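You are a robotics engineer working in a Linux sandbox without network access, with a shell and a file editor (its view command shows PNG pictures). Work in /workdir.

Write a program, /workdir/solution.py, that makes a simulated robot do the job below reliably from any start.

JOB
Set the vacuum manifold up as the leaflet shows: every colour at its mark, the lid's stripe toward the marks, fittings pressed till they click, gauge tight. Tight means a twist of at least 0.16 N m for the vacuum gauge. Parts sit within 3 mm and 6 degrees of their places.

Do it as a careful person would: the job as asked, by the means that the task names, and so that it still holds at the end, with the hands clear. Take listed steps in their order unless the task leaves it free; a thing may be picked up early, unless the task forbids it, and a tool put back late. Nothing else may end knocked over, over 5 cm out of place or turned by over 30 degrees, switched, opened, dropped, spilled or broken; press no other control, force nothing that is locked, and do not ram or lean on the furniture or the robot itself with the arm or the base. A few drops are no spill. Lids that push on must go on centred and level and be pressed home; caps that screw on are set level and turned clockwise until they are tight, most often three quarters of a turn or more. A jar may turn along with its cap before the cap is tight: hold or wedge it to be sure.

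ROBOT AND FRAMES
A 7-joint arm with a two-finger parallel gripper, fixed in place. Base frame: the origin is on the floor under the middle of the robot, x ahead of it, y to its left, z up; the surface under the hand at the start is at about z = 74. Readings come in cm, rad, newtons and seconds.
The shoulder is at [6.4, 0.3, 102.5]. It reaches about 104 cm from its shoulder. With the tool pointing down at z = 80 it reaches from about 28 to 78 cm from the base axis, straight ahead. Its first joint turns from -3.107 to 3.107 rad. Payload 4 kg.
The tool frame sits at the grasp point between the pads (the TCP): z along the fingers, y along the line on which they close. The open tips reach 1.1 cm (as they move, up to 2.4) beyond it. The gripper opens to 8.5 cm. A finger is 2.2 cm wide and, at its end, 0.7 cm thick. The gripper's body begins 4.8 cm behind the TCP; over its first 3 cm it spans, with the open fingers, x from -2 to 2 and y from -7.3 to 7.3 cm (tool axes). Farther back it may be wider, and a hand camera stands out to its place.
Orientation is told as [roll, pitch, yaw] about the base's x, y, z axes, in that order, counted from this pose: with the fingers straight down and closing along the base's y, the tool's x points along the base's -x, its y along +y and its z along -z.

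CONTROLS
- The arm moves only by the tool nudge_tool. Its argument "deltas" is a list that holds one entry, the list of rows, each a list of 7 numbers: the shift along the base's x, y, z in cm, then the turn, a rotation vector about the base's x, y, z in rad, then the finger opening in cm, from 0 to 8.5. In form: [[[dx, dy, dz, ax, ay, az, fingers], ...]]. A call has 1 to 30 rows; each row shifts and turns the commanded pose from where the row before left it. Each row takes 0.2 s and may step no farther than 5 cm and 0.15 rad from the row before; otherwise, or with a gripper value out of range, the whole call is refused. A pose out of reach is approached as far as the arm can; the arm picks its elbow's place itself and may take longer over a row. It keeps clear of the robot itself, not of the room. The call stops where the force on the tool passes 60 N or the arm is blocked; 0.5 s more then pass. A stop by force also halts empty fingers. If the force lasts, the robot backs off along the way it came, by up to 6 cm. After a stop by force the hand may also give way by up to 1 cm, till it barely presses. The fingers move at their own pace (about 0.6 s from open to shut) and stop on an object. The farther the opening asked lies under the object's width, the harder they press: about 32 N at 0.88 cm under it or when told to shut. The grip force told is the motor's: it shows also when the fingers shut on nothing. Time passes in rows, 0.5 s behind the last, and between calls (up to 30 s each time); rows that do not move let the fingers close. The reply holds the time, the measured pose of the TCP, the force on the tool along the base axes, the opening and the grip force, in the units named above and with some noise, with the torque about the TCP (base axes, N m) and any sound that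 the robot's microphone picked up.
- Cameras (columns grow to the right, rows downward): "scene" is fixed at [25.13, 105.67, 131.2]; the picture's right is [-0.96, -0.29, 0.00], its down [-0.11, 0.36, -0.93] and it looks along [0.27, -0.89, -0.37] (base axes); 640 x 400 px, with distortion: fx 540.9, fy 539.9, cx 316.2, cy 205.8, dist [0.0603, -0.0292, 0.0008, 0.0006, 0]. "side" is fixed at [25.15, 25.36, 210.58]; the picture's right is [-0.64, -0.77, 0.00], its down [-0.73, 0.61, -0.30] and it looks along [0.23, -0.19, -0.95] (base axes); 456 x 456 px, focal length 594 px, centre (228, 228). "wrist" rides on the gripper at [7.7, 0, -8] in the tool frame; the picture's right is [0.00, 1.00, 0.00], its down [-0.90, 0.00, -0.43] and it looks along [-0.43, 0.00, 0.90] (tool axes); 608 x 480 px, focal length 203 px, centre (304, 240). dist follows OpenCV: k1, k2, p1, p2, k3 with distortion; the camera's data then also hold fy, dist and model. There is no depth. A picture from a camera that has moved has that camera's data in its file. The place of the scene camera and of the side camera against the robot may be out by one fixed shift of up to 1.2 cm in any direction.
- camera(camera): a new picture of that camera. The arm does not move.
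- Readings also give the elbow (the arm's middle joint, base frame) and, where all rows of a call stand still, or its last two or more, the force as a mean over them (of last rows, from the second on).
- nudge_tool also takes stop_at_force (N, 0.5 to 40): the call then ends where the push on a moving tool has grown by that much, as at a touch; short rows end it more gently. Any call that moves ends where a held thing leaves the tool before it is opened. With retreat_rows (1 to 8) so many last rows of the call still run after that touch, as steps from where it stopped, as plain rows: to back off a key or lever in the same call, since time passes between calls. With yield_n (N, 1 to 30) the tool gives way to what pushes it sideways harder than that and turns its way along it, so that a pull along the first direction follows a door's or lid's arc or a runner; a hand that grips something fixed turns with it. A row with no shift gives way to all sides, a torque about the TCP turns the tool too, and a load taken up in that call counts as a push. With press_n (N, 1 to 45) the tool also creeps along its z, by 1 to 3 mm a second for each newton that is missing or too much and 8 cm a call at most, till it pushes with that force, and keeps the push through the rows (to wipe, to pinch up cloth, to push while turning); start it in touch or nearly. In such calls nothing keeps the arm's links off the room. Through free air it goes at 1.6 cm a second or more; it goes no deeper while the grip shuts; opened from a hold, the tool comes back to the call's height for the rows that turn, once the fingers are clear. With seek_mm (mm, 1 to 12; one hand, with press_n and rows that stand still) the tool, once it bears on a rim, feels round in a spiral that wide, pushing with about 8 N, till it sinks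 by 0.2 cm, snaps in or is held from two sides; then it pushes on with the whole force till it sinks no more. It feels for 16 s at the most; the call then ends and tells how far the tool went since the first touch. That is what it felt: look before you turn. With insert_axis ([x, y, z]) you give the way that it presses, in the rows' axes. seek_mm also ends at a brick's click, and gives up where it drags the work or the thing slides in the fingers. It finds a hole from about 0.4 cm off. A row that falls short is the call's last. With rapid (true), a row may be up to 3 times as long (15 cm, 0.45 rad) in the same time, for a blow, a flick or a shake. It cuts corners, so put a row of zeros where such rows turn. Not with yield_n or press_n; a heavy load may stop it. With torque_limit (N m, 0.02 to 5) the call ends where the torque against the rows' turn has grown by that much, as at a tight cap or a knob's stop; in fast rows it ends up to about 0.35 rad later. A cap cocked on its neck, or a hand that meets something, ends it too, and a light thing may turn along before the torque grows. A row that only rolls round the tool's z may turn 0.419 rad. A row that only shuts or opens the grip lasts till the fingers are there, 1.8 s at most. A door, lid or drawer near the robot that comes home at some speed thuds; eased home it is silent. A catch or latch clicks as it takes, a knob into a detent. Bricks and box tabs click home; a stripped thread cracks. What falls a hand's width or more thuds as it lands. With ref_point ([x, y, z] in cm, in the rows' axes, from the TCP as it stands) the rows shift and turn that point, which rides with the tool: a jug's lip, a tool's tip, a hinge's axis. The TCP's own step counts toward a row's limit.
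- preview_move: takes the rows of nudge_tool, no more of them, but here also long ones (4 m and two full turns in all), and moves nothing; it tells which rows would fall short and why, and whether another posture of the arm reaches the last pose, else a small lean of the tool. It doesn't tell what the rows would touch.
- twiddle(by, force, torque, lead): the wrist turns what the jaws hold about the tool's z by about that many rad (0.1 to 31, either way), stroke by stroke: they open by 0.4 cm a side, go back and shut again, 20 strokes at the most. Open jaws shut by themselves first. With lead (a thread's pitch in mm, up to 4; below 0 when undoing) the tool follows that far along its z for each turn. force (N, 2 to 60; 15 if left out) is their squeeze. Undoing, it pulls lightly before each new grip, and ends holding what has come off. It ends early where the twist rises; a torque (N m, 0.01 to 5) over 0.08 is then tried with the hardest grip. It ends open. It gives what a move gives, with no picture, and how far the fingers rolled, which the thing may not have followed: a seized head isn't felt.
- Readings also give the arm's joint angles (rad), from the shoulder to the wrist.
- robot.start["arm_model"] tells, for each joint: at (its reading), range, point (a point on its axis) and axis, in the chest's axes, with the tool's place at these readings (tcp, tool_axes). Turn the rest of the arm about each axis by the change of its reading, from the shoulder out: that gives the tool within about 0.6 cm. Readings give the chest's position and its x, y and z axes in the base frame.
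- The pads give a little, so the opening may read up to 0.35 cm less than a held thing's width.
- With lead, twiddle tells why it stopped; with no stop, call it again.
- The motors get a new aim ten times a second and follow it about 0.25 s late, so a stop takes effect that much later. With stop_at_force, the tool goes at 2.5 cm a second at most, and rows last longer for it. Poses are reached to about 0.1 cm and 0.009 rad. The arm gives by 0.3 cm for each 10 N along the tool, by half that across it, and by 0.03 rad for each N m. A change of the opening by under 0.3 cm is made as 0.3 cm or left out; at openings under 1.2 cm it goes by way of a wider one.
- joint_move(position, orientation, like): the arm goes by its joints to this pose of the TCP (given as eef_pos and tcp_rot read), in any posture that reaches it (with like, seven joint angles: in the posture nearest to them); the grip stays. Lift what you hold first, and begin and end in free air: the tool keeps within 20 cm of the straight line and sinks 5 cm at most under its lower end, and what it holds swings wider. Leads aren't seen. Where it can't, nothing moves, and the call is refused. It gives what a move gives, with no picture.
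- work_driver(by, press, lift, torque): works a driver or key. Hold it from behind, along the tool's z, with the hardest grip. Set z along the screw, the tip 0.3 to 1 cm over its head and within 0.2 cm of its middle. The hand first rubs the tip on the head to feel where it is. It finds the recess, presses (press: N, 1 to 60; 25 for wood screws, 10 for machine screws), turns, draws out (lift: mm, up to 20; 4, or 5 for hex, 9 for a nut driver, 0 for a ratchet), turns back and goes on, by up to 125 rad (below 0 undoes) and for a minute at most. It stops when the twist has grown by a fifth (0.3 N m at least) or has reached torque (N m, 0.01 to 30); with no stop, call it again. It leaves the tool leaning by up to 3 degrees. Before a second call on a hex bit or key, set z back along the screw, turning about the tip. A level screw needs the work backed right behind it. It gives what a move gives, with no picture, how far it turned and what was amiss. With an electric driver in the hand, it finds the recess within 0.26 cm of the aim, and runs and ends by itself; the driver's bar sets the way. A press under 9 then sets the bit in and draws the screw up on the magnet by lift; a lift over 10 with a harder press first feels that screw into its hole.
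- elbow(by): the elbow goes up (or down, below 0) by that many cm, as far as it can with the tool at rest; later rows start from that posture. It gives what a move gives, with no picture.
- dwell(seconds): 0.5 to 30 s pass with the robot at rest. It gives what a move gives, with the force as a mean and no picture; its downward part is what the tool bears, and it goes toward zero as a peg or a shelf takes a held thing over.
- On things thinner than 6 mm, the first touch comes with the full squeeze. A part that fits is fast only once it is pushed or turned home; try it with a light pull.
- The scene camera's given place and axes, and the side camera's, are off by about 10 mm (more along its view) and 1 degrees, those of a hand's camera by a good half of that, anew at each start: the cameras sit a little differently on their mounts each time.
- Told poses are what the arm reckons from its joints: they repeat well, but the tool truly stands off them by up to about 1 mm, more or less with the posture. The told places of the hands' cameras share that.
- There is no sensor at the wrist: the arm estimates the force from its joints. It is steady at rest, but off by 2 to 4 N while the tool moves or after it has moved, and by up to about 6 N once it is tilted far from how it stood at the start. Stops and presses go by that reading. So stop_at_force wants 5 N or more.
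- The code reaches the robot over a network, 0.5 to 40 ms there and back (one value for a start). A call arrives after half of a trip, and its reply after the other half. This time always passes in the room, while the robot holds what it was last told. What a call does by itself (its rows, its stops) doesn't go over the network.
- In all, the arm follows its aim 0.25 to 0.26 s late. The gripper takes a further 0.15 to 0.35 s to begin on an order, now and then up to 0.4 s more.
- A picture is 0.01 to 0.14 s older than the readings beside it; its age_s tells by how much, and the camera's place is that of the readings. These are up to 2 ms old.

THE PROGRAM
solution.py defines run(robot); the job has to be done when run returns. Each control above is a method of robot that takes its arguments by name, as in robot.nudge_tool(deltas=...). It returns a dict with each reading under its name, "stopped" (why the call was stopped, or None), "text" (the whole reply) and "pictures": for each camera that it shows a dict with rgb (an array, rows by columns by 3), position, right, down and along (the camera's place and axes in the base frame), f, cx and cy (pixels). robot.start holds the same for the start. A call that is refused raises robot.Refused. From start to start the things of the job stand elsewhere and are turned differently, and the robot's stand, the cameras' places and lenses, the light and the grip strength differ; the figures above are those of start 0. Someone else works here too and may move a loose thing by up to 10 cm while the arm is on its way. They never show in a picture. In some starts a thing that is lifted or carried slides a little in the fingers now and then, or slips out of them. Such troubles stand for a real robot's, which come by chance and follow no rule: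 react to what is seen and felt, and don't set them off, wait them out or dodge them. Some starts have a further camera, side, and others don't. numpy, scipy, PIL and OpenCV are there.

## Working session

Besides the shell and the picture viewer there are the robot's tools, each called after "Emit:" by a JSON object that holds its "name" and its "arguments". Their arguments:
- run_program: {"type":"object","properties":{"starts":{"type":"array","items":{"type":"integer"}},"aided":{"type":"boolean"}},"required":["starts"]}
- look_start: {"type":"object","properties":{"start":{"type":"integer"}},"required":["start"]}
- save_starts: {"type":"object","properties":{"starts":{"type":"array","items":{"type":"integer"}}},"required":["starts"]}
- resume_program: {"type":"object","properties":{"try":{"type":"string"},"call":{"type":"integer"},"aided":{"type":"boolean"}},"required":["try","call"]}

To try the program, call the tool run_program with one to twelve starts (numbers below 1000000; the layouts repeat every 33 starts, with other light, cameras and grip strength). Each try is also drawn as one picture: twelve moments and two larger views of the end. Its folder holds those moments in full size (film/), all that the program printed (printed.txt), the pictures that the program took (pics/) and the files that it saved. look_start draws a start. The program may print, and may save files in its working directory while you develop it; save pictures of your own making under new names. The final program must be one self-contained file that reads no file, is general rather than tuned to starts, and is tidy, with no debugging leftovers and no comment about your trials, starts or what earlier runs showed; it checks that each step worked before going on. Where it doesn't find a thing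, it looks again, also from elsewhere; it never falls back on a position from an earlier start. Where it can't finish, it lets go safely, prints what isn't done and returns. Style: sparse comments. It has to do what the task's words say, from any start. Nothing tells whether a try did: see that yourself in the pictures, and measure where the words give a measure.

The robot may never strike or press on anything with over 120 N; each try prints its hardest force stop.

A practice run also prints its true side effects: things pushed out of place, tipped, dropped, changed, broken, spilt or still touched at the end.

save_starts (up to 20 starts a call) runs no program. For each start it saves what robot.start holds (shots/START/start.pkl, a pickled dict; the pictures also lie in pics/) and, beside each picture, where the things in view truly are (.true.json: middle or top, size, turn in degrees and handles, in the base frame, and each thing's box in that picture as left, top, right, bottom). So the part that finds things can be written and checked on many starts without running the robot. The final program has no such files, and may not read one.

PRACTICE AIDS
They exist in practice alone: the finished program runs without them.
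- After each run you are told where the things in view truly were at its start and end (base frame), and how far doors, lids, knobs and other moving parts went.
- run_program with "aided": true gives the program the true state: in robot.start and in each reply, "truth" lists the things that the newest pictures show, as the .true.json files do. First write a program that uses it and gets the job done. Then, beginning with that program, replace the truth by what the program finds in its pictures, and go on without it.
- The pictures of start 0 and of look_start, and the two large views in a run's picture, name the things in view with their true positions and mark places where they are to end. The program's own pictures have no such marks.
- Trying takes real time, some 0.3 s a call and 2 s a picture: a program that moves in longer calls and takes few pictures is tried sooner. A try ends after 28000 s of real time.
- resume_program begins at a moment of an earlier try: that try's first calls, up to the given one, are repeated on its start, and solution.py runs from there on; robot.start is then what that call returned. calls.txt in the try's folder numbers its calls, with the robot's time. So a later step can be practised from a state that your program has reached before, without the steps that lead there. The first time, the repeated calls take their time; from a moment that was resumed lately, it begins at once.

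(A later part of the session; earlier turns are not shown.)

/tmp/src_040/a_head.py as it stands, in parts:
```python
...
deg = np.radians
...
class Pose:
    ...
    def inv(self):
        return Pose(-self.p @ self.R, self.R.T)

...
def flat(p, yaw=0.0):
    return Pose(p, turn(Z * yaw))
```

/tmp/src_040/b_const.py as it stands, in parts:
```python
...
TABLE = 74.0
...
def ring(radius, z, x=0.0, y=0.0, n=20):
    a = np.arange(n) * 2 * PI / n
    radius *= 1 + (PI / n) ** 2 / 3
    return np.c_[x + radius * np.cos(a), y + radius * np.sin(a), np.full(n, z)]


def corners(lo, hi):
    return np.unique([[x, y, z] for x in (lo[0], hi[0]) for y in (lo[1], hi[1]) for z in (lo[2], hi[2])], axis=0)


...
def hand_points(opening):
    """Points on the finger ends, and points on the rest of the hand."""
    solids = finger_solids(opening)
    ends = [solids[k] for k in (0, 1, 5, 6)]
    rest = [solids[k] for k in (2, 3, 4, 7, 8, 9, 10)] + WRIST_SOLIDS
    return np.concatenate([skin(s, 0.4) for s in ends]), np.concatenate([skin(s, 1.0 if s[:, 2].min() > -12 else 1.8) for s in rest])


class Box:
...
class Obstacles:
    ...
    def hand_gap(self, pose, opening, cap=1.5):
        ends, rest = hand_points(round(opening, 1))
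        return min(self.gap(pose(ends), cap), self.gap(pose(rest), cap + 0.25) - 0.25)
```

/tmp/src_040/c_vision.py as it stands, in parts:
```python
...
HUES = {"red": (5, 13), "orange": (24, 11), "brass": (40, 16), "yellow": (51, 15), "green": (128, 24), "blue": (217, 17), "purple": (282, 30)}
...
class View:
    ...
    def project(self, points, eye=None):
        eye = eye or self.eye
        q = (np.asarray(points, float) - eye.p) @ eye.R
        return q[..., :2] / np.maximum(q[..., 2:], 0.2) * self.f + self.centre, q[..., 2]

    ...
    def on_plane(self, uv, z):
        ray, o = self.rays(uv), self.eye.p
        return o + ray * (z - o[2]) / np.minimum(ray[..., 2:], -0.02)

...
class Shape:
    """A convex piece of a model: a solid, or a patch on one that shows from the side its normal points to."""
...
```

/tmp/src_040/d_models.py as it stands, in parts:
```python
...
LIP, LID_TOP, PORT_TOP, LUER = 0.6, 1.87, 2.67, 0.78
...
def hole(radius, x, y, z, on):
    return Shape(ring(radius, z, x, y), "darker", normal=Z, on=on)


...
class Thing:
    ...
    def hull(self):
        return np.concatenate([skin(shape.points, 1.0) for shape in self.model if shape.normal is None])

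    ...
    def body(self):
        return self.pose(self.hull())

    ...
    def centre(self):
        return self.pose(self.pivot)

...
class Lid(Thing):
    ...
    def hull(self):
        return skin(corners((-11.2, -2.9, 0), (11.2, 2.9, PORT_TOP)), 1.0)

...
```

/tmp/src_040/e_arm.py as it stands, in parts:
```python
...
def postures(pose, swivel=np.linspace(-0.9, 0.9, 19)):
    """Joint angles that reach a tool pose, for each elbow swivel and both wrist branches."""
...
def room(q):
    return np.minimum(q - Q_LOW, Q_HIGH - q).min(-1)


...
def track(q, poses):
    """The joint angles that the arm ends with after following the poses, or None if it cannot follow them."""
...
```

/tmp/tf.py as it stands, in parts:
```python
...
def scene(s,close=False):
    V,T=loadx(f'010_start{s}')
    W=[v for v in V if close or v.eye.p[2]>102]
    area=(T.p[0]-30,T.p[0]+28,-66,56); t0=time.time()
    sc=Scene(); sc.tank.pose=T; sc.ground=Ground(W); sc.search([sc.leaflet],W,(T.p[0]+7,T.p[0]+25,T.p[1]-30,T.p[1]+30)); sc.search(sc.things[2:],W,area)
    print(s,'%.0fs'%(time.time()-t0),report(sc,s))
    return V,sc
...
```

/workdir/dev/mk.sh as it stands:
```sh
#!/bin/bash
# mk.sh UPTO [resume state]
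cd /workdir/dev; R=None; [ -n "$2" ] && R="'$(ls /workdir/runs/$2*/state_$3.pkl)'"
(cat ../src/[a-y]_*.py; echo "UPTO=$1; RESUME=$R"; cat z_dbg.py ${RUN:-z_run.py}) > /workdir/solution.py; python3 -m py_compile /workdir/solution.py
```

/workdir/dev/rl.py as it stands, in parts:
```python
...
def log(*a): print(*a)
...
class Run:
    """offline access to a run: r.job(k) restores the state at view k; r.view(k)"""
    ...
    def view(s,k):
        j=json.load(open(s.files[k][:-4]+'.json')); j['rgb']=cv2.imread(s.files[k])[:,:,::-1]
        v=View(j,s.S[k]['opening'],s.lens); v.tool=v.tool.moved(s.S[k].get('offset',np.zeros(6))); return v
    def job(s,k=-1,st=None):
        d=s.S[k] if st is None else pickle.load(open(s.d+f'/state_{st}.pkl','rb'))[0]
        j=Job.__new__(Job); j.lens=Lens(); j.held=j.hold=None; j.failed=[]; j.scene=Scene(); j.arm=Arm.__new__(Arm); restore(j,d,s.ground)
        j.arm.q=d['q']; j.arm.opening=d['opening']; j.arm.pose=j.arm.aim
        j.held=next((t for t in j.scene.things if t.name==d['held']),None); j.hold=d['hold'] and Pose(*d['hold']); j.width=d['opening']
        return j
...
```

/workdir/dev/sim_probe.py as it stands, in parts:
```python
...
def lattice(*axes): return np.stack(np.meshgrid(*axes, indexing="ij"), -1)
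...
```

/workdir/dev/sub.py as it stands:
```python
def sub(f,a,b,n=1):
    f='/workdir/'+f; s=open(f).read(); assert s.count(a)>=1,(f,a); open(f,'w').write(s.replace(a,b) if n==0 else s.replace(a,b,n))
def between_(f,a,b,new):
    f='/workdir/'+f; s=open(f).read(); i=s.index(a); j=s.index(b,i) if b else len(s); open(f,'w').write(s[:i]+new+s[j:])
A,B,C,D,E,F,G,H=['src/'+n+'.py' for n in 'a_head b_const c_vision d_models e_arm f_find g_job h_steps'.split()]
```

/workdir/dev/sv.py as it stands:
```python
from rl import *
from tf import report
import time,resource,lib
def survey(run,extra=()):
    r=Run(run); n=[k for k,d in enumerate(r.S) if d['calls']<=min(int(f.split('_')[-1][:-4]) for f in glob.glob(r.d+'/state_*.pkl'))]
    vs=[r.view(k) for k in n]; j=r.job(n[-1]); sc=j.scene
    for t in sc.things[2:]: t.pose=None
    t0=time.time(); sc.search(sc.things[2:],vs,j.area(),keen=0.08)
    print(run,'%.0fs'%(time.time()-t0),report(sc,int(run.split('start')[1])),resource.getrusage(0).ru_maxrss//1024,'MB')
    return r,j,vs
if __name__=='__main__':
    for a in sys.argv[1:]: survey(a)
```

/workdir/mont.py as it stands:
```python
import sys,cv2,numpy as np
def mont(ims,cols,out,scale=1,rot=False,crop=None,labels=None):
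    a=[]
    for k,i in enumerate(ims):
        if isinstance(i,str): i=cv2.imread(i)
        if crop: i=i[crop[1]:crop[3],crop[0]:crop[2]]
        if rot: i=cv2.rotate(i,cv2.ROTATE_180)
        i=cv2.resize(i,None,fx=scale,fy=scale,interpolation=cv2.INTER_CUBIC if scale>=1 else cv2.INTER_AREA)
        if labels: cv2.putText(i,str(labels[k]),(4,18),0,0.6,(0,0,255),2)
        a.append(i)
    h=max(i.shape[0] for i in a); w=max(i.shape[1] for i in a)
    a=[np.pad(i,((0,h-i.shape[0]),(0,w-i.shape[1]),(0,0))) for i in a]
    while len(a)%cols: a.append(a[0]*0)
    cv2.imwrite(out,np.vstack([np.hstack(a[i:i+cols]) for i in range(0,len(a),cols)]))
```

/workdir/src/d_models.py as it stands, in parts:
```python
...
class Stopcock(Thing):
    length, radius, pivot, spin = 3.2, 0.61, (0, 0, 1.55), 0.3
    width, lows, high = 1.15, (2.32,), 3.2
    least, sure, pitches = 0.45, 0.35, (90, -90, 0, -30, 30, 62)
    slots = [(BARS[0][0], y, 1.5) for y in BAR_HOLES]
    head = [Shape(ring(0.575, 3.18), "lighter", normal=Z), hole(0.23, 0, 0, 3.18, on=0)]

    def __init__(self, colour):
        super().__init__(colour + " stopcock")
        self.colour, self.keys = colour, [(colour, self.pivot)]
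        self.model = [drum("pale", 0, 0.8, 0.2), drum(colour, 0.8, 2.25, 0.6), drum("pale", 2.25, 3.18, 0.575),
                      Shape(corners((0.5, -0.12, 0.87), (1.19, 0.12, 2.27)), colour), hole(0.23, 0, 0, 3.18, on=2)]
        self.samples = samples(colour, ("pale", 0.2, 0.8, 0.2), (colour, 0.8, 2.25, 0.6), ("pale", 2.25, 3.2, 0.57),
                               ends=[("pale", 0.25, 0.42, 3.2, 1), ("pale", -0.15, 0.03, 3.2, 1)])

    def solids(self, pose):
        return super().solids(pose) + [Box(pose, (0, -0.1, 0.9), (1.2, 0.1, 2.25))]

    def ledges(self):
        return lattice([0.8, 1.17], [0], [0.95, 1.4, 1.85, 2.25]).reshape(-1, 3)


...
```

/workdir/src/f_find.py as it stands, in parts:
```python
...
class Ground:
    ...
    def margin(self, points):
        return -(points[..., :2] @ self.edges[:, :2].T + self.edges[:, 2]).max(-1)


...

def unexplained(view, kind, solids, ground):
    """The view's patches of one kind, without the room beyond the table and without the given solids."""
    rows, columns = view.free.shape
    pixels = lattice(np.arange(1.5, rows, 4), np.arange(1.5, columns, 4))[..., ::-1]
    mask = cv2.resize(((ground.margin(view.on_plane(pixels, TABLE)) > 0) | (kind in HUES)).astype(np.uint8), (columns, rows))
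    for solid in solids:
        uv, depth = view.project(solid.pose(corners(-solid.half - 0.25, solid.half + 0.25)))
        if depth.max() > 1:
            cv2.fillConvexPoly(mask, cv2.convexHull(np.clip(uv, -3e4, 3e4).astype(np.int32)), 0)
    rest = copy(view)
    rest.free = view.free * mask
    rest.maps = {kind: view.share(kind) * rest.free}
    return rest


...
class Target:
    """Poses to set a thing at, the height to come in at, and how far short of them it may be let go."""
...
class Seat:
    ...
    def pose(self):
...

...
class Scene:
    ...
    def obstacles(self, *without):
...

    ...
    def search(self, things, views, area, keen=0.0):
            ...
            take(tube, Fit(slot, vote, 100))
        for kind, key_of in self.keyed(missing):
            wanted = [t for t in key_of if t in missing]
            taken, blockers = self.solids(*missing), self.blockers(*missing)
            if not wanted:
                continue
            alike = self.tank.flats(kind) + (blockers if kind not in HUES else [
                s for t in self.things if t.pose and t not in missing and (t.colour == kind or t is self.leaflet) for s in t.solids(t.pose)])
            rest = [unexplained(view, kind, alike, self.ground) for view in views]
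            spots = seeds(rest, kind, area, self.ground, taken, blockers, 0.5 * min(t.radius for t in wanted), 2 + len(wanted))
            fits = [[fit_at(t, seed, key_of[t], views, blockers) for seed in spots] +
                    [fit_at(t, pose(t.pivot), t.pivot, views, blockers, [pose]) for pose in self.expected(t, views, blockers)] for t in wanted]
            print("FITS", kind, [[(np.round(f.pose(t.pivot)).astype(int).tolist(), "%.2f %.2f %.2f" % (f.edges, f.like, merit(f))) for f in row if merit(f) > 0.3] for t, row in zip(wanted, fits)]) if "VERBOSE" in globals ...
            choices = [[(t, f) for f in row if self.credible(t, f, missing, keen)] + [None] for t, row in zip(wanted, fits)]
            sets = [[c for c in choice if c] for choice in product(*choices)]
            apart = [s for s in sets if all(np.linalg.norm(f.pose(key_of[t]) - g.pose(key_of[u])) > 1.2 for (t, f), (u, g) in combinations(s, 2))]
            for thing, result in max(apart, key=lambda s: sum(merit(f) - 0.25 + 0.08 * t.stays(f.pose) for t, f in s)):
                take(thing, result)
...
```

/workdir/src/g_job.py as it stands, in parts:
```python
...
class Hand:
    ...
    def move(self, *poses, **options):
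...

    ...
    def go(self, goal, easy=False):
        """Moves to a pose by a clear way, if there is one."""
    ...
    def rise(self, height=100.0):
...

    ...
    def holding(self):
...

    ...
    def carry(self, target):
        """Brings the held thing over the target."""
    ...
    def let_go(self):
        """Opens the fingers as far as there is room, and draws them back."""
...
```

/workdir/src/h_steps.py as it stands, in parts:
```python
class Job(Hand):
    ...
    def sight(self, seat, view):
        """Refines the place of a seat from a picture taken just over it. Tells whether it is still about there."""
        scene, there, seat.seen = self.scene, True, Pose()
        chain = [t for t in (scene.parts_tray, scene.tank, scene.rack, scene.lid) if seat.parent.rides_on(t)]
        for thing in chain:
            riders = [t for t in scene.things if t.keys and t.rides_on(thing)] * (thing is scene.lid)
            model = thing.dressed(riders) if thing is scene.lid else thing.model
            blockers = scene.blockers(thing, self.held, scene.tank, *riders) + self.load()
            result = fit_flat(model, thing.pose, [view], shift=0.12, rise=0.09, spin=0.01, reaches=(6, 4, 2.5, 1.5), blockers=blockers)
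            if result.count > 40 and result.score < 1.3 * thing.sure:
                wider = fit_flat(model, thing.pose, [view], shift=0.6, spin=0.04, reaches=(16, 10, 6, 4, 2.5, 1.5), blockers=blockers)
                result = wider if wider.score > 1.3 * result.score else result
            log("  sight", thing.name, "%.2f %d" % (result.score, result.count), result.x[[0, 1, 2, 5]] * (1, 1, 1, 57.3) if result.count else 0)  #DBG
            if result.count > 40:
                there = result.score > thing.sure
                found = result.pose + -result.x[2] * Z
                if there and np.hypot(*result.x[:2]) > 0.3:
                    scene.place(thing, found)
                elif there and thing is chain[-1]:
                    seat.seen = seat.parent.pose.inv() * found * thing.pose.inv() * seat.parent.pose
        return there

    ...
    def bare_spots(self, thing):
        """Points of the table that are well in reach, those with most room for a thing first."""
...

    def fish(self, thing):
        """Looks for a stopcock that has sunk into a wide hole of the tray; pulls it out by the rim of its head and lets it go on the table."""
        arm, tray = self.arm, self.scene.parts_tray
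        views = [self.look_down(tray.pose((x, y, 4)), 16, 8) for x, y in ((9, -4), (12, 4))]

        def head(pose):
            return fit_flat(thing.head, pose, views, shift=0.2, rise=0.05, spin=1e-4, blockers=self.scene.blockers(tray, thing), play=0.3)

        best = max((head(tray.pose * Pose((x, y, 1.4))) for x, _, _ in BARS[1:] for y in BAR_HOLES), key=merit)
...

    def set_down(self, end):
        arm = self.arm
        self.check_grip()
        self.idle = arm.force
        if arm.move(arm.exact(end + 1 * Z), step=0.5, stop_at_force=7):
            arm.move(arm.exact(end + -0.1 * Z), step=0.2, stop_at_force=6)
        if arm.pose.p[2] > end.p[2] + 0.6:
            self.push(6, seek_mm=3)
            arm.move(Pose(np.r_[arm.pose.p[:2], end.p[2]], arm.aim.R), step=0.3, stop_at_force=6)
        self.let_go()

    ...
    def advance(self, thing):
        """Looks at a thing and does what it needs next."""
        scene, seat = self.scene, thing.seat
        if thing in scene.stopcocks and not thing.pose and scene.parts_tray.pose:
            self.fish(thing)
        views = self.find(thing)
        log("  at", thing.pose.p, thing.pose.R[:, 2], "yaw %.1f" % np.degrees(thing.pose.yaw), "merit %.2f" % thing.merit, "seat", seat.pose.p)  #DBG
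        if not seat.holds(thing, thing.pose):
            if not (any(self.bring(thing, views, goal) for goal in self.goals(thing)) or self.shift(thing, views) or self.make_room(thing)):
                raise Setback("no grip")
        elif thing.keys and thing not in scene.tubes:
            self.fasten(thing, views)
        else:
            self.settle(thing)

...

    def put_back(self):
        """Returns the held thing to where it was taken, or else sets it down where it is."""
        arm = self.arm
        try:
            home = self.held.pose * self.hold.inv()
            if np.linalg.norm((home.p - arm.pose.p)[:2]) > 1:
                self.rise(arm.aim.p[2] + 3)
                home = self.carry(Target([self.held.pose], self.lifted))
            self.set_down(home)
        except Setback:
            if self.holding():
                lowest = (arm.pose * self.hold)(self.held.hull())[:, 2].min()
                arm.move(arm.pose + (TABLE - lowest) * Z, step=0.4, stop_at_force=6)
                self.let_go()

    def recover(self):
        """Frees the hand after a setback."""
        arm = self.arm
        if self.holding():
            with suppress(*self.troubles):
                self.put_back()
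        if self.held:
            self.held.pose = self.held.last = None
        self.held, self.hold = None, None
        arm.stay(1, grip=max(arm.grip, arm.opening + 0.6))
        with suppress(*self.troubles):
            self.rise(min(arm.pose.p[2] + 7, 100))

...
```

```bash
cd /workdir; cp -r src /tmp/src_fish; cd dev; python3 - <<'E'
from sub import *
between_(H,"    def fish(self, thing):","    def set_down(self, end):","")
sub(H,"""        if thing in scene.stopcocks and not thing.pose and scene.parts_tray.pose:
            self.fish(thing)
""","")
sub(D,"""    head = [Shape(ring(0.575, 3.18), "lighter", normal=Z), hole(0.23, 0, 0, 3.18, on=0)]
""","")
between_(H,"    def put_back(self):","    def recover(self):",'''    def put_back(self):
        """Returns the held thing to where it was taken."""
        arm = self.arm
        home = self.held.pose * self.hold.inv()
        if np.linalg.norm((home.p - arm.pose.p)[:2]) > 1:
            self.rise(arm.aim.p[2] + 3)
            home = self.carry(Target([self.held.pose], self.lifted))
        self.set_down(home)

    def put_aside(self):
        """Sets the held thing down on a bare part of the table, leaning as it does now."""
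        arm, thing = self.arm, self.held
        self.rise(arm.aim.p[2] + 3)
        now = arm.pose * self.hold
        lowest = min(now(thing.hull())[:, 2].min(), arm.pose(hand_points(round(self.width + 1, 1))[0])[:, 2].min() - 0.1)
        foot = Pose(-np.r_[now(thing.pivot)[:2], lowest]) * now
        self.set_down(self.carry(Target([flat(spot, yaw) * foot for spot in self.bare_spots(thing)[:30:10] for yaw in deg(np.arange(0, 360, 30))])))

    def put_here(self):
        """Lowers the held thing till it touches, and lets it go."""
        arm = self.arm
        lowest = (arm.pose * self.hold)(self.held.hull())[:, 2].min()
        arm.move(arm.pose + (TABLE - lowest) * Z, step=0.4, stop_at_force=6)
        self.let_go()

''')
sub(H,"""        if self.holding():
            with suppress(*self.troubles):
                self.put_back()
""","""        for put in (self.put_back, self.put_aside, self.put_here):
            if self.holding():
                log("  ", put.__name__)  #DBG
                with suppress(*self.troubles):
                    put()
""")
between_(F,"def unexplained(","    rest = copy(view)",'''def unexplained(view, kind, solids, ground, fronts=()):
    """The view's patches of one kind, without the room beyond the table and without the given solids, except where `fronts` cover these."""
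    rows, columns = view.free.shape
    pixels = lattice(np.arange(1.5, rows, 4), np.arange(1.5, columns, 4))[..., ::-1]
    mask = cv2.resize(((ground.margin(view.on_plane(pixels, TABLE)) > 0) | (kind in HUES)).astype(np.uint8), (columns, rows))
    for solid in [*solids, *fronts]:
        uv, depth = view.project(solid.pose(corners(-solid.half - 0.25, solid.half + 0.25)))
        if depth.max() > 1:
            cv2.fillConvexPoly(mask, cv2.convexHull(np.clip(uv, -3e4, 3e4).astype(np.int32)), int(solid in fronts))
''')
sub(F,"""            rest = [unexplained(view, kind, alike, self.ground) for view in views]
""","""            fronts = [Box(self.lid.pose, (-10.5, -2.2, LID_TOP), (10.5, 2.2, PORT_TOP))] if self.lid.done and kind == "dark" else []
            rest = [unexplained(view, kind, alike, self.ground, fronts) for view in views]
""")
E
cd /workdir; grep -v "  look" runs/040_start103/log.txt | grep -n "plug\|SETBACK" | head -20; cat dev/rl.py
```

```text
1:   9    15   SETBACK Traceback (most recent call last):
237: 395   729 plug trouble 0.2
238: 400   738   refit plug 0.74 118 [0.06 0.09 0.  ]
334: 620  1035   SETBACK it does not go in
363: 686  1134   refit plug 0.00 156 [-0.08 -0.14  0.09]
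396: 745  1227   SETBACK no way to carry it
424: 818  1340   refit plug 0.00 0 [0. 0. 0.]
446: 844  1388   SETBACK no grip
447: 846  1409 plug trouble 1.4
448: 850  1414   refit plug 0.00 94 [ 0.   -0.22  0.01]
449: 850  1414   searched ['plug'] missing ['plug']
456: 952  1583   SETBACK not found
459: 958  1605   searched ['plug'] missing ['plug']
478: 987  1651   searched ['plug'] missing ['plug']
498:1017  1706   searched ['plug'] missing ['plug']
505:1021  1718   searched ['plug'] missing ['plug']
513:1043  1764   searched ['plug'] missing ['plug']
521:1065  1800   searched ['plug'] missing ['plug']
540:1092  1837   searched ['plug'] missing ['plug']
560:1119  1877 plug trouble 3.6
from lib import *
import json
exec(compile(open('/workdir/dev/z_dbg.py').read().split('_look =')[0].replace('def log(','def _log('),'dbg','exec'),globals())
np.set_printoptions(precision=2,suppress=True,linewidth=200)
def log(*a): print(*a)
import lib
class Run:
    """offline access to a run: r.job(k) restores the state at view k; r.view(k)"""
    def __init__(s,name):
        s.d=glob.glob(f'/workdir/runs/{name}')[0]; s.S=pickle.load(open(s.d+'/views.pkl','rb'))
        s.files=sorted(glob.glob(s.d+'/pics/*_wrist.png'),key=lambda f:int(os.path.basename(f).split('_')[0]))[-len(s.S):]
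        st=sorted(glob.glob(s.d+'/state_*.pkl')); s.ground=pickle.load(open(st[0],'rb'))[1] if st else None
        s.lens=Lens(); s.lens.mount=Pose(*s.S[-1]['mount']); s.lens.table=s.S[-1]['table']
    def view(s,k):
        j=json.load(open(s.files[k][:-4]+'.json')); j['rgb']=cv2.imread(s.files[k])[:,:,::-1]
        v=View(j,s.S[k]['opening'],s.lens); v.tool=v.tool.moved(s.S[k].get('offset',np.zeros(6))); return v
    def job(s,k=-1,st=None):
        d=s.S[k] if st is None else pickle.load(open(s.d+f'/state_{st}.pkl','rb'))[0]
        j=Job.__new__(Job); j.lens=Lens(); j.held=j.hold=None; j.failed=[]; j.scene=Scene(); j.arm=Arm.__new__(Arm); restore(j,d,s.ground)
        j.arm.q=d['q']; j.arm.opening=d['opening']; j.arm.pose=j.arm.aim
        j.held=next((t for t in j.scene.things if t.name==d['held']),None); j.hold=d['hold'] and Pose(*d['hold']); j.width=d['opening']
        return j
    def draw(s,k,centre=None,half=(130,100),zoom=2,st=None):
        v=s.view(k); j=s.job(k if st is None else st); it=[(t.model,v.tool*j.hold if t is j.held else t.pose) for t in j.scene.things if t.pose and t.model]
        if isinstance(centre,str): t=[t for t in j.scene.things if t.name==centre][0]; centre=v.tool(j.hold(t.pivot)) if t is j.held else t.centre
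        if centre is None: centre=v.tool((0,0,2))
        im=draw(v,it,centre,half,zoom); cv2.putText(im,str(k),(4,18),0,0.6,(0,0,255),2); return im
def T(j,name): return [t for t in j.scene.things if t.name==name][0]
if __name__=='__main__':
    # rl.py RUN cols zoom half centre|- views...
    r=Run(sys.argv[1]); z=float(sys.argv[3]); h=int(sys.argv[4]); c=None if sys.argv[5]=='-' else sys.argv[5]
    mont([r.draw(int(k.split(':')[0]),c,(h,int(h*.8)),z,int(k.split(':')[1]) if ':' in k else None) for k in sys.argv[6:]],int(sys.argv[2]),'/workdir/v/a.png')
```

```bash
cd /workdir; head -14 runs/040_start103/log.txt | cut -c1-200; grep -n "" runs/040_start103/log.txt | sed -n '/ 395  *729 plug/,/ 700 /p' | grep -v " tap " | cut -c1-170 | head -70; cat dev/lib.py | head -30
```

```text
   5     9   look 0
   7    13   look 1
   9    15   look 2
   9    15   SETBACK Traceback (most recent call last):
  File "solution.py", line 2463, in begin
    self.survey(strict)
    ~~~~~~~~~~~^^^^^^^^
  File "solution.py", line 1646, in survey
    near += self.look_closer(Pose(marks - R @ back + rise * Z, R) for rise in (0, 3, 6))
            ~~~~~~~~~~~~~~~~^^^^^^^^^^^^^^^^^^^^^^^^^^^^^^^^^^^^^^^^^^^^^^^^^^^^^^^^^^^^
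  File "solution.py", line 1631, in look_closer
    raise Setback("the tank has been moved")
<run_path>.Setback: the tank has been moved

333: 395   729 plug trouble 0.2
334: 398   734   look 96
335: 400   738   look 97
336: 400   738   refit plug 0.74 118 [0.06 0.09 0.  ]
337: 400   738   at [49.07 -3.58 74.6 ] [-1.    0.04  0.  ] yaw 87.9 merit 0.74 seat [59.6   0.37 85.49]
338: 400   738   grip cost 1.42 open 2.30 lean 12 [ 2.15 -0.02  2.93] axis [ 0.98 -0.   -0.21] tried 1
339: 404   744   look 98
340: 404   744   last look 0.91 32 aside 0.11, all 0.77 [ 0.04  0.05 -0.01]
341: 407   748   at grip [ 0.03  0.05 -0.04] [-0.4 -0.8  1.4] None
342: 408   749   shut 1.20 of 1.20 41.1 [ 0.4 -0.2  0.9] None
343: 411   751   look 99
344: 411   751   hold firm 0.75 15 [ 0.01  0.06  0.   -0.    0.   -0.   -0.    0.   -0.   -0.24] slid 0.76 [-0.01  0.06  0.   -0.    0.03 -0.   -0.    0.    0.   -0.17]
345: 413   757   look 100
346: 413   757   hold firm 0.88 15 [ 0.01  0.04  0.   -0.    0.   -0.   -0.    0.   -0.   -0.23] slid 0.85 [-0.01  0.03  0.01 -0.    0.02 -0.   -0.    0.    0.   -0.18]
347: 413   757   sight tank 0.15 7 [-0. -0.  0.  0.]
348: 413   757   sight lid 0.75 34 [-0.16 -0.08  0.01 -0.15]
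349: 413   757   hover error [ 0.09  0.07 -1.03 -0.    0.   -0.  ]
350: 415   758   over [0.01 0.01 1.23] tilt [0.4 0.3] F [ 1.4 -0.6  1.4]
373: 481   848   look 101
374: 481   848   hold firm 0.84 15 [ 0.    0.01  0.   -0.    0.   -0.   -0.    0.   -0.   -0.21] slid 0.79 [-0.02  0.    0.01 -0.    0.03 -0.    0.    0.    0.   -0.16]
375: 481   848   sight tank 0.06 17 [-0. -0.  0. -0.]
376: 481   848   sight lid 0.67 39 [-0.12 -0.07  0.01 -0.21]
377: 481   848   hover error [ 0.33  0.2  -0.35  0.01  0.01  0.  ]
378: 483   849   look 102
379: 483   849   hold firm 0.68 17 [ 0.    0.01  0.   -0.    0.   -0.   -0.    0.   -0.   -0.19] slid 0.54 [ 0.    0.03  0.   -0.   -0.01 -0.    0.    0.    0.   -0.1 ]
380: 483   849   sight tank 0.08 9 [-0.   -0.    0.   -0.01]
381: 483   849   sight lid 0.75 39 [-0.13 -0.09  0.02 -0.26]
382: 483   849   hover error [-0.01 -0.    0.06  0.    0.    0.  ]
383: 485   851   over [0.01 0.03 1.26] tilt [-0.1  0.1] F [1.5 2.7 0.4]
406: 551   944   look 103
407: 551   944   hold firm 0.81 16 [ 0.03  0.03  0.   -0.    0.   -0.   -0.    0.   -0.   -0.22] slid 0.86 [ 0.01  0.01  0.01 -0.    0.04 -0.    0.    0.    0.   -0.22]
408: 551   944   sight tank 0.04 19 [-0.   -0.    0.   -0.01]
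409: 551   944   sight lid 0.73 34 [-0.11 -0.07  0.02 -0.16]
410: 551   944   hover error [-0.25  0.31 -0.38  0.03  0.05  0.  ]
411: 553   945   look 104
412: 553   945   hold firm 0.59 23 [ 0.01  0.01  0.   -0.    0.   -0.    0.    0.   -0.   -0.21] slid 0.79 [-0.02 -0.01  0.01  0.    0.03  0.   -0.   -0.    0.   -0.15]
413: 553   945   sight tank 0.04 10 [ 0. -0.  0. -0.]
414: 553   945   sight lid 0.80 38 [-0.07 -0.07  0.03 -0.2 ]
415: 553   945   hover error [-0.01  0.08 -0.04  0.03  0.02 -0.  ]
416: 555   946   over [0.05 0.09 1.2 ] tilt [-0.2 -0.1] F [1.4 1.3 2.1]
439: 620  1035   SETBACK it does not go in
440: 628  1044 green stopcock trouble 0.2
441: 631  1055   look 105
442: 633  1056   look 106
443: 633  1056   refit parts tray 0.45 623 [ 0.18 -0.01 -0.01]
444: 633  1056   refit blue column 0.60 416 [-0.02 -0.06  0.  ]
445: 633  1056   refit green stopcock 0.62 247 [-0.01 -0.    0.  ]
446: 633  1056   refit blue stopcock 0.74 224 [ 0.15 -0.02  0.  ]
447: 633  1056   at [51.55 37.19 75.66] [-0.85 -0.53 -0.  ] yaw -57.7 merit 0.62 seat [59.6   3.67 85.49]
448: 633  1056   grip cost 4.26 open 3.00 lean 0 [0.62 1.94 2.37] axis [-0.5   0.87  0.  ] tried 1
449: 637  1066   look 107
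450: 637  1066   last look 0.44 57 aside 0.16, all 0.58 [-0.   -0.01  0.  ]
451: 639  1069   at grip [ 0.06  0.07 -0.03] [1.1 0.9 1.8] None
452: 640  1070   shut 2.60 of 2.65 41.1 [0.9 1.1 2. ] None
453: 649  1084 green stopcock trouble 0.4
454: 652  1086   look 108
455: 654  1087   look 109
456: 654  1087   refit green stopcock 0.74 231 [ 0.06 -0.19 -0.04]
457: 654  1087   at [46.82 14.47 74.61] [-0.49  0.87  0.  ] yaw -150.9 merit 0.74 seat [59.6   3.67 85.49]
458: 654  1087   grip cost 1.07 open 2.25 lean 55 [0.03 1.83 4.03] axis [-0.57 -0.   -0.82] tried 1
459: 658  1093   look 110
460: 658  1093   last look 0.71 56 aside 0.08, all 0.78 [-0.03  0.02  0.  ]
461: 661  1096   at grip [ 0.02 -0.03 -0.01] [3.1 1.2 1.1] None
462: 662  1097   shut 1.12 of 1.15 40.8 [3.2 1.8 0.4] None
463: 665  1099   look 111
464: 665  1099   hold firm 0.52 36 [ 0.    0.04 -0.   -0.   -0.    0.   -0.    0.    0.   -0.06] slid 0.51 [ 0.01  0.04  0.   -0.   -0.01  0.   -0.01  0.    0.   -0.08]
465: 668  1109   look 112
466: 668  1109   hold firm 0.36 34 [ 0.    0.01 -0.   -0.    0.   -0.    0.    0.   -0.   -0.05] slid 0.37 [-0.    0.01  0.   -0.    0.01 -0.    0.    0.   -0.   -0.05]
467: 668  1109   sight tank 0.71 355 [ 0.   -0.02  0.03 -0.11]
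468: 668  1109   sight lid 0.75 267 [-0.01  0.02 -0.    0.15]
import sys,glob,pickle,os
sys.path.insert(0,'/workdir')
_ns={}
for _f in sorted(glob.glob('/workdir/src/[a-y]_*.py')):
    exec(compile(open(_f).read(),_f,'exec'),globals())
from mont import mont
np.set_printoptions(precision=3,suppress=True,linewidth=200)
def draw(view,items,centre=None,half=40,zoom=5,blockers=()):
    im=np.clip(view.rgb*255,0,255).astype(np.uint8)[:,:,::-1]
    if centre is None: c=view.centre; 
    else: c=view.project(centre)[0]
    hx,hy=(half,half) if np.isscalar(half) else half
    M=np.array([[zoom,0,zoom*(hx-c[0])],[0,zoom,zoom*(hy-c[1])]],float)
    im=cv2.warpAffine(im,M,(int(2*hx*zoom),int(2*hy*zoom)),flags=cv2.INTER_CUBIC)
    for model,pose in items:
        P,uv,n,o=outline(model,pose,view,1.5,blockers)
        for u in uv@M[:,:2].T+M[:,2]: cv2.circle(im,(int(round(u[0])),int(round(u[1]))),1 if zoom>2 else 0,(255,0,255),-1)
    return im
from scipy.optimize import least_squares
def hull_dist(view,pts,uv):
    a=view.project(pts)[0]; o=cv2.convexHull(a.astype(np.float32),returnPoints=False).ravel(); a=a[o]
    s=np.roll(a,-1,0)-a; n=np.c_[s[:,1],-s[:,0]]/(np.linalg.norm(s,axis=1)[:,None]+1e-9)
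    return (uv@n.T-(a*n).sum(1)).max(1)
def measure(fn,par,inst,sig=(1,1,1,.1,.1,.3),reaches=(5,3,2,2),blockers=(),psig=0.3,quiet=False):
    """inst: list of [pose, views, extra kwargs]"""
    names=list(par); p=np.array([par[k] for k in names],float); p0=p.copy(); sig=np.array(sig,float)
    poses=[i[0] for i in inst]
    for reach in reaches:
        obs=[]
        for j,i in enumerate(inst):
```

```bash
cd /workdir/dev; python3 - <<'E'
from sub import *
sub(H,"""            if result.count > 40:
                there =""","""            if result.count > (20 if result.score > 0.55 else 40):
                there =""")
E
cat > t_put.py <<'E'
from rl import *
r=Run('040_start103'); j=r.job(104); print(j.held.name, j.held.pose.p, j.arm.aim.p, j.arm.q, j.width)
j.width=1.2; j.lifted=3
class Fake:
    pass
def mv(*poses,**o):
    j.arm.q=track(j.arm.q,list(poses)); j.arm.aim=j.arm.pose=poses[-1]; print('move',poses[-1].p)
j.move=mv
j.set_down=lambda e: print('set_down',e.p,e.R[:,2])
for f in (j.put_back,j.put_aside):
    try: f()
    except Setback as e: print('setback',e)
t=j.held
tool=t.pose*j.hold.inv(); print(tool.p, tool.R[:,2], j.scene.obstacles(t).hand_gap(tool,1.2,1.0), [len(postures(e,np.zeros(1))[0]) for e in (tool,tool+3*Z)], room(postures(tool,np.zeros(1))[0]))
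E
python3 t_put.py
```

```text
plug [49.07 -3.52 74.23] [58.14  1.97 89.58] [ 1.41  1.41  1.22  2.08  0.83  0.21 -2.46] 1.2
move [58.14  1.97 92.58]
setback no way to carry it
move [58.14  1.97 95.58]
setback no way to carry it
[46.76 -3.59 76.99] [-0.01  0.   -1.  ] 0.7236554189860698 [2, 2] [-0.03 -0.08]
```

```bash
cd /workdir/dev; python3 - <<'E'
from sub import *
between_(H,"    def put_aside(self):","    def put_here(self):",'''    def put_aside(self):
        """Sets the held thing down on a bare part of the table, leaning as it did when it was taken."""
        thing = self.held
        self.rise(self.arm.aim.p[2] + 3)
        fingers = (thing.pose * self.hold.inv())(hand_points(round(self.width + 1, 1))[0])
        footed = thing.pose + -np.r_[thing.centre[:2], min(thing.body[:, 2].min(), fingers[:, 2].min() - 0.1)]
        self.set_down(self.carry(Target([flat(spot, yaw) * footed for spot in self.bare_spots(thing)[:30:10] for yaw in deg(np.arange(0, 360, 30))])))

''')
E
python3 t_put.py; ./mk.sh 123456; cat reg.sh
```

```text
plug [49.07 -3.52 74.23] [58.14  1.97 89.58] [ 1.41  1.41  1.22  2.08  0.83  0.21 -2.46] 1.2
move [58.14  1.97 92.58]
setback no way to carry it
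move [58.14  1.97 95.58]
move [46.27  8.71 81.17]
set_down [46.27  8.71 77.17] [ 0.01  0.01 -1.  ]
[46.76 -3.59 76.99] [-0.01  0.   -1.  ] 0.7236554189860698 [2, 2] [-0.03 -0.08]
#!/bin/bash
(python3 sv.py 026_start{4,5,7,9} > /tmp/r1.txt 2>&1) & 
python3 tf.py c 0 2 12 15 22 25 28 31 > /tmp/r2.txt 2>&1; wait; cat /tmp/r1.txt /tmp/r2.txt | cut -c1-200
```

```bash
cd /workdir/dev; cp -r ../src /tmp/src_041; (nohup ./reg.sh > /tmp/reg.out 2>&1 &)
```

```text
(no output)
```

Emit:
{"name": "run_program", "arguments": {"starts": [47,49,50,51,53,54,136]}}

```text
start 47: the program ran to its end; ended at 1735 s after 1022 calls; force stops 0; side effects: none; picture: runs/041_start47/film.png
truly, at the start (base frame, cm): manifold tank middle [61.9, -4.7, 79.1], turned -92.0 degrees; collection rack middle [69.5, -32.7, 78.7], turned 165.0 degrees; manifold lid middle [51.4, -35.1, 76.4], turned -92.0 degrees; red collection tube middle [61.7, 29.7, 79.2], turned -90.0 degrees; yellow collection tube middle [61.7, 17.1, 79.2], turned -90.0 degrees; green collection tube middle [61.7, 25.5, 79.2], turned -90.0 degrees; blue collection tube middle [61.7, 33.9, 79.2], turned -90.0 degrees; purple collection tube middle [61.7, 21.3, 79.2], turned -90.0 degrees; red stopcock middle [35.9, 30.2, 74.5], turned 167.0 degrees; red filter column middle [38.9, 22.8, 75.2], turned -159.0 degrees; yellow stopcock middle [59.6, 40.3, 74.6], turned -69.0 degrees; yellow filter column middle [49.2, 28.2, 75.9], turned -48.0 degrees; green stopcock middle [39.4, 26.8, 74.8], turned 176.0 degrees; green filter column middle [57.5, 20.1, 75.9], turned 174.0 degrees; blanking plug middle [49.9, -9.7, 74.6], turned 132.0 degrees; blue stopcock middle [56.4, 41.2, 74.5], turned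 -116.0 degrees
truly, at the end (base frame, cm): manifold tank middle [61.9, -4.7, 79.1], turned -92.0 degrees; collection rack middle [62.4, -1.6, 79.3], turned -92.0 degrees; manifold lid middle [62.3, -1.5, 84.9], turned -92.0 degrees; red collection tube middle [62.6, 6.6, 79.5], turned 112.0 degrees; yellow collection tube middle [62.6, 3.3, 79.5], turned 58.0 degrees; green collection tube middle [62.4, 0.0, 79.5], turned 23.0 degrees; blue collection tube middle [62.2, -6.6, 79.5], turned 88.0 degrees; purple collection tube middle [62.0, -9.8, 79.5], turned -47.0 degrees; red stopcock middle [62.3, 6.7, 87.1], turned -92.0 degrees; red filter column middle [62.6, 6.7, 91.4], turned 63.0 degrees; yellow stopcock middle [62.1, 3.4, 87.1], turned -90.0 degrees; yellow filter column middle [62.4, 3.4, 91.4], turned 53.0 degrees; green stopcock middle [62.4, 0.4, 87.2], turned 166.0 degrees; green filter column middle [62.3, 0.1, 91.5], turned 105.0 degrees; blanking plug middle [62.2, -3.2, 86.7], turned 166.0 degrees; blue stopcock middle [61.8, -6.5, 87.1], turned -90.0 degrees
Not done: purple stopcock, purple column

start 49: the program ran to its end; ended at 2306 s after 860 calls; force stops 0; side effects: none; picture: runs/041_start49/film.png
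truly, at the start (base frame, cm): manifold tank middle [68.1, -3.9, 79.1], turned -89.0 degrees; collection rack middle [76.9, -41.0, 79.0], turned -133.0 degrees; manifold lid middle [63.7, -36.5, 76.4], turned -90.0 degrees; red collection tube middle [71.7, 29.7, 79.2], turned -90.0 degrees; yellow collection tube middle [71.7, 17.1, 79.2], turned -90.0 degrees; green collection tube middle [71.7, 25.5, 79.2], turned -90.0 degrees; blue collection tube middle [71.7, 33.9, 79.2], turned -90.0 degrees; purple collection tube middle [71.7, 21.3, 79.2], turned -90.0 degrees; red stopcock middle [50.9, 19.7, 75.6], turned 134.0 degrees; red filter column middle [53.4, 33.0, 75.9], turned 12.0 degrees; yellow stopcock middle [68.5, 32.4, 75.6], turned 169.0 degrees; yellow filter column middle [59.5, 22.2, 75.9], turned -11.0 degrees; green stopcock middle [68.2, 17.9, 75.6], turned 11.0 degrees; green filter column middle [68.6, 39.4, 75.2], turned 32.0 degrees; blanking plug middle [51.2, -20.4, 74.6], turned 0.0 degrees; blue stopcock middle [58.5, 30.6, 75.6], turned 151.0 degrees
truly, at the end (base frame, cm): manifold tank middle [68.1, -3.9, 79.1], turned -89.0 degrees; collection rack middle [68.3, -0.6, 79.3], turned -89.0 degrees; manifold lid middle [63.7, -36.5, 76.4], turned -90.0 degrees; red collection tube middle [71.7, 29.7, 79.2], turned -90.0 degrees; yellow collection tube middle [68.3, 4.4, 79.5], turned 92.0 degrees; green collection tube middle [68.4, 1.0, 79.5], turned 1.0 degrees; blue collection tube middle [71.7, 33.9, 79.2], turned -90.0 degrees; purple collection tube middle [68.5, -8.8, 79.5], turned 91.0 degrees; red stopcock middle [53.8, 5.9, 74.5], turned 167.0 degrees; red filter column middle [53.4, 33.0, 75.9], turned 12.0 degrees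; yellow stopcock middle [68.5, 32.4, 75.6], turned 169.0 degrees; yellow filter column middle [54.5, -5.0, 74.8], turned -142.0 degrees; green stopcock middle [68.2, 17.9, 75.6], turned 11.0 degrees; green filter column middle [68.6, 39.4, 75.2], turned 32.0 degrees; blanking plug middle [51.2, -20.4, 74.6], turned 0.0 degrees; blue stopcock middle [58.5, 30.6, 75.6], turned 151.0 degrees
Not done: gauge, red tube, blue tube, lid, red stopcock, yellow stopcock, green stopcock, blue stopcock, purple stopcock, plug, red column, yellow column, green column, blue column, purple column

start 50: the program ran to its end; ended at 2303 s after 1209 calls; force stops 0; side effects: none; picture: runs/041_start50/film.png
truly, at the start (base frame, cm): manifold tank middle [55.8, 4.8, 79.1], turned -103.0 degrees; collection rack middle [61.5, -28.2, 79.0], turned -115.0 degrees; manifold lid middle [50.1, -29.3, 76.4], turned -96.0 degrees; red collection tube middle [56.7, 39.7, 79.2], turned -90.0 degrees; yellow collection tube middle [56.7, 27.1, 79.2], turned -90.0 degrees; green collection tube middle [56.7, 35.5, 79.2], turned -90.0 degrees; blue collection tube middle [56.7, 43.9, 79.2], turned -90.0 degrees; purple collection tube middle [56.7, 31.3, 79.2], turned -90.0 degrees; red stopcock middle [52.1, 32.7, 75.6], turned 14.0 degrees; red filter column middle [42.8, 40.8, 75.9], turned -91.0 degrees; yellow stopcock middle [34.2, 42.5, 74.7], turned 111.0 degrees; yellow filter column middle [53.1, 46.2, 75.9], turned -13.0 degrees; green stopcock middle [30.3, 33.9, 74.5], turned 168.0 degrees; green filter column middle [43.7, 34.0, 75.9], turned 116.0 degrees; blanking plug middle [35.6, -1.1, 74.6], turned -12.0 degrees; blue stopcock middle [34.5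, 28.3, 74.5], turned -39.0 degrees
truly, at the end (base frame, cm): manifold tank middle [55.8, 4.7, 79.1], turned -103.0 degrees; collection rack middle [56.8, 7.9, 79.3], turned -103.0 degrees; manifold lid middle [56.7, 7.8, 84.9], turned -103.0 degrees; red collection tube middle [58.7, 16.0, 79.5], turned 122.0 degrees; yellow collection tube middle [57.9, 12.8, 79.5], turned -132.0 degrees; green collection tube middle [57.2, 9.6, 79.5], turned 167.0 degrees; blue collection tube middle [55.8, 3.1, 79.5], turned 92.0 degrees; purple collection tube middle [55.1, -0.1, 79.5], turned -58.0 degrees; red stopcock middle [58.3, 15.9, 87.1], turned -102.0 degrees; red filter column middle [58.5, 15.8, 91.4], turned -83.0 degrees; yellow stopcock middle [57.5, 12.6, 87.1], turned -100.0 degrees; yellow filter column middle [57.8, 12.6, 91.4], turned -106.0 degrees; green stopcock middle [56.8, 9.4, 87.1], turned -102.0 degrees; green filter column middle [57.1, 9.4, 91.4], turned 43.0 degrees; blanking plug middle [56.3, 6.2, 86.7], turned 146.0 degrees; blue stopcock middle [55.3, 3.0, 87.1], turned -102.0 degrees
The manifold is set up.

start 51: the program ran to its end; ended at 2247 s after 1304 calls; force stops 0; side effects: none; picture: runs/041_start51/film.png
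truly, at the start (base frame, cm): manifold tank middle [64.7, 0.0, 79.1], turned -86.0 degrees; collection rack middle [76.2, -31.4, 78.7], turned 177.0 degrees; manifold lid middle [57.0, -32.4, 76.4], turned -93.0 degrees; red collection tube middle [66.7, 34.7, 79.2], turned -90.0 degrees; yellow collection tube middle [66.7, 22.1, 79.2], turned -90.0 degrees; green collection tube middle [66.7, 30.5, 79.2], turned -90.0 degrees; blue collection tube middle [66.7, 38.9, 79.2], turned -90.0 degrees; purple collection tube middle [66.7, 26.3, 79.2], turned -90.0 degrees; red stopcock middle [40.6, 26.1, 74.5], turned -163.0 degrees; red filter column middle [44.3, 33.6, 75.5], turned 105.0 degrees; yellow stopcock middle [52.9, 34.6, 75.7], turned 131.0 degrees; yellow filter column middle [61.4, 27.3, 75.9], turned -168.0 degrees; green stopcock middle [44.3, 24.2, 75.0], turned -21.0 degrees; green filter column middle [53.3, 29.9, 75.9], turned 21.0 degrees; blanking plug middle [43.1, -16.5, 74.6], turned 8.0 degrees; blue stopcock middle [56.2, 23.5, 75.7], turned 6.0 degrees
truly, at the end (base frame, cm): manifold tank middle [64.7, 0.0, 79.1], turned -86.0 degrees; collection rack middle [64.8, 3.2, 79.3], turned -86.0 degrees; manifold lid middle [64.7, 3.2, 84.9], turned -86.0 degrees; red collection tube middle [64.3, 11.5, 79.5], turned 94.0 degrees; yellow collection tube middle [64.5, 8.3, 79.5], turned 124.0 degrees; green collection tube middle [64.7, 4.9, 79.5], turned -175.0 degrees; blue collection tube middle [65.1, -1.6, 79.5], turned -56.0 degrees; purple collection tube middle [65.3, -5.1, 79.5], turned -40.0 degrees; red stopcock middle [63.8, 11.4, 87.1], turned -84.0 degrees; red filter column middle [64.1, 11.5, 91.4], turned 17.0 degrees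; yellow stopcock middle [64.1, 8.2, 87.1], turned -85.0 degrees; yellow filter column middle [64.4, 8.2, 91.4], turned -86.0 degrees; green stopcock middle [64.3, 4.9, 87.1], turned -84.0 degrees; green filter column middle [64.6, 4.9, 91.4], turned -56.0 degrees; blanking plug middle [64.9, 1.6, 86.7], turned 144.0 degrees; blue stopcock middle [64.8, -1.7, 87.1], turned -86.0 degrees
The manifold is set up.

start 53: the program ran to its end; ended at 1929 s after 1182 calls; force stops 0; side effects: none; picture: runs/041_start53/film.png
truly, at the start (base frame, cm): manifold tank middle [65.7, -6.7, 79.1], turned -91.0 degrees; collection rack middle [76.7, -37.0, 78.7], turned -155.0 degrees; manifold lid middle [59.2, -36.9, 76.4], turned -90.0 degrees; red collection tube middle [66.9, 30.0, 79.2], turned -92.0 degrees; yellow collection tube middle [66.4, 17.4, 79.2], turned -92.0 degrees; green collection tube middle [66.8, 25.8, 79.2], turned -92.0 degrees; blue collection tube middle [67.1, 34.2, 79.2], turned -92.0 degrees; purple collection tube middle [66.6, 21.6, 79.2], turned -92.0 degrees; red stopcock middle [45.0, 30.6, 74.9], turned 18.0 degrees; red filter column middle [62.4, 24.1, 75.9], turned -170.0 degrees; yellow stopcock middle [53.3, 35.4, 75.6], turned 169.0 degrees; yellow filter column middle [42.5, 37.6, 74.8], turned -170.0 degrees; green stopcock middle [46.4, 25.0, 75.6], turned -97.0 degrees; green filter column middle [53.1, 18.8, 75.9], turned 165.0 degrees; blanking plug middle [55.1, -18.1, 74.6], turned 38.0 degrees; blue stopcock middle [54.2, 29.1, 75.6], turned -55.0 degrees
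truly, at the end (base frame, cm): manifold tank middle [65.7, -6.8, 79.1], turned -91.0 degrees; collection rack middle [66.1, -3.6, 79.3], turned -90.0 degrees; manifold lid middle [66.1, -3.5, 84.9], turned -90.0 degrees; red collection tube middle [66.0, 4.6, 79.5], turned 89.0 degrees; yellow collection tube middle [66.0, 1.3, 79.5], turned 90.0 degrees; green collection tube middle [66.1, -2.0, 79.5], turned 179.0 degrees; blue collection tube middle [66.0, -8.7, 79.5], turned 104.0 degrees; purple collection tube middle [66.0, -12.0, 79.5], turned -136.0 degrees; red stopcock middle [65.9, 4.8, 87.1], turned -91.0 degrees; red filter column middle [66.2, 4.7, 91.4], turned -139.0 degrees; yellow stopcock middle [65.8, 1.4, 87.1], turned -90.0 degrees; yellow filter column middle [66.1, 1.4, 91.4], turned -97.0 degrees; green stopcock middle [65.8, -1.8, 87.1], turned -91.0 degrees; green filter column middle [66.1, -1.9, 91.4], turned 19.0 degrees; blanking plug middle [66.1, -5.2, 86.7], turned 153.0 degrees; blue stopcock middle [65.8, -8.4, 87.1], turned -94.0 degrees
The manifold is set up.

start 54: the program ran to its end; ended at 2096 s after 1207 calls; force stops 0; side effects: none; picture: runs/041_start54/film.png
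truly, at the start (base frame, cm): manifold tank middle [65.4, 0.3, 79.1], turned -84.0 degrees; collection rack middle [77.3, -32.1, 78.7], turned 8.0 degrees; manifold lid middle [58.4, -32.4, 76.4], turned -86.0 degrees; red collection tube middle [66.7, 34.7, 79.2], turned -90.0 degrees; yellow collection tube middle [66.7, 22.1, 79.2], turned -90.0 degrees; green collection tube middle [66.7, 30.5, 79.2], turned -90.0 degrees; blue collection tube middle [66.7, 38.9, 79.2], turned -90.0 degrees; purple collection tube middle [66.7, 26.3, 79.2], turned -90.0 degrees; red stopcock middle [55.5, 26.9, 75.6], turned 69.0 degrees; red filter column middle [62.2, 32.5, 75.9], turned -26.0 degrees; yellow stopcock middle [53.3, 31.7, 75.6], turned 153.0 degrees; yellow filter column middle [54.3, 35.7, 75.9], turned 155.0 degrees; green stopcock middle [44.2, 43.0, 74.5], turned 132.0 degrees; green filter column middle [62.0, 24.5, 75.9], turned -171.0 degrees; blanking plug middle [46.8, -21.8, 75.7], turned 46.0 degrees; blue stopcock middle [47.0, 26.2, 75.6], turned 106.0 degrees
truly, at the end (base frame, cm): manifold tank middle [65.5, 0.3, 79.1], turned -84.0 degrees; collection rack middle [65.4, 3.6, 79.3], turned -84.0 degrees; manifold lid middle [65.4, 3.5, 84.9], turned -84.0 degrees; red collection tube middle [64.6, 11.8, 79.5], turned -39.0 degrees; yellow collection tube middle [64.8, 8.5, 79.5], turned 52.0 degrees; green collection tube middle [65.3, 5.2, 79.5], turned -174.0 degrees; blue collection tube middle [66.0, -1.4, 79.5], turned -54.0 degrees; purple collection tube middle [66.2, -4.6, 79.5], turned 52.0 degrees; red stopcock middle [64.2, 11.7, 87.1], turned -84.0 degrees; red filter column middle [64.4, 11.7, 91.4], turned -68.0 degrees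; yellow stopcock middle [64.5, 8.4, 87.1], turned -84.0 degrees; yellow filter column middle [64.8, 8.4, 91.4], turned 20.0 degrees; green stopcock middle [64.9, 5.1, 87.1], turned -83.0 degrees; green filter column middle [65.2, 5.2, 91.4], turned -59.0 degrees; blanking plug middle [65.5, 1.9, 86.7], turned -154.0 degrees; blue stopcock middle [65.6, -1.4, 87.1], turned -85.0 degrees
The manifold is set up.

start 136: the program ran to its end; ended at 1880 s after 1094 calls; force stops 0; side effects: none; picture: runs/041_start136/film.png
truly, at the start (base frame, cm): manifold tank middle [60.8, 5.2, 79.1], turned -91.0 degrees; collection rack middle [68.5, -31.3, 79.0], turned -127.0 degrees; manifold lid middle [55.1, -31.6, 76.4], turned -82.0 degrees; red collection tube middle [61.7, 39.7, 79.2], turned -90.0 degrees; yellow collection tube middle [61.7, 27.1, 79.2], turned -90.0 degrees; green collection tube middle [61.7, 35.5, 79.2], turned -90.0 degrees; blue collection tube middle [61.7, 43.9, 79.2], turned -90.0 degrees; purple collection tube middle [61.7, 31.3, 79.2], turned -90.0 degrees; red stopcock middle [37.5, 35.2, 74.5], turned 17.0 degrees; red filter column middle [56.9, 26.5, 75.9], turned 158.0 degrees; yellow stopcock middle [61.9, 47.8, 74.9], turned 90.0 degrees; yellow filter column middle [53.7, 43.9, 78.9], turned -90.0 degrees; green stopcock middle [50.2, 36.0, 75.6], turned -58.0 degrees; green filter column middle [57.7, 46.2, 75.9], turned -11.0 degrees; blanking plug middle [47.8, -3.5, 74.6], turned -2.0 degrees; blue stopcock middle [48.7, 42.0, 75.6], turned 2.0 degrees
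truly, at the end (base frame, cm): manifold tank middle [60.8, 5.1, 79.1], turned -91.0 degrees; collection rack middle [61.2, 8.3, 79.3], turned 89.0 degrees; manifold lid middle [61.1, 8.3, 84.9], turned -91.0 degrees; red collection tube middle [61.4, 16.5, 79.5], turned -136.0 degrees; yellow collection tube middle [61.3, 13.3, 79.5], turned -121.0 degrees; green collection tube middle [61.3, 9.9, 79.5], turned -1.0 degrees; blue collection tube middle [61.1, 3.3, 79.5], turned 105.0 degrees; purple collection tube middle [61.1, 0.0, 79.5], turned -46.0 degrees; red stopcock middle [61.0, 16.6, 87.1], turned -91.0 degrees; red filter column middle [61.3, 16.6, 91.4], turned 60.0 degrees; yellow stopcock middle [60.9, 13.3, 87.1], turned -92.0 degrees; yellow filter column middle [61.2, 13.3, 91.4], turned 88.0 degrees; green stopcock middle [60.9, 10.0, 87.1], turned -91.0 degrees; green filter column middle [61.2, 10.0, 91.4], turned 48.0 degrees; blanking plug middle [61.1, 6.7, 86.7], turned -128.0 degrees; blue stopcock middle [60.8, 3.4, 87.1], turned -91.0 degrees
The manifold is set up.
```

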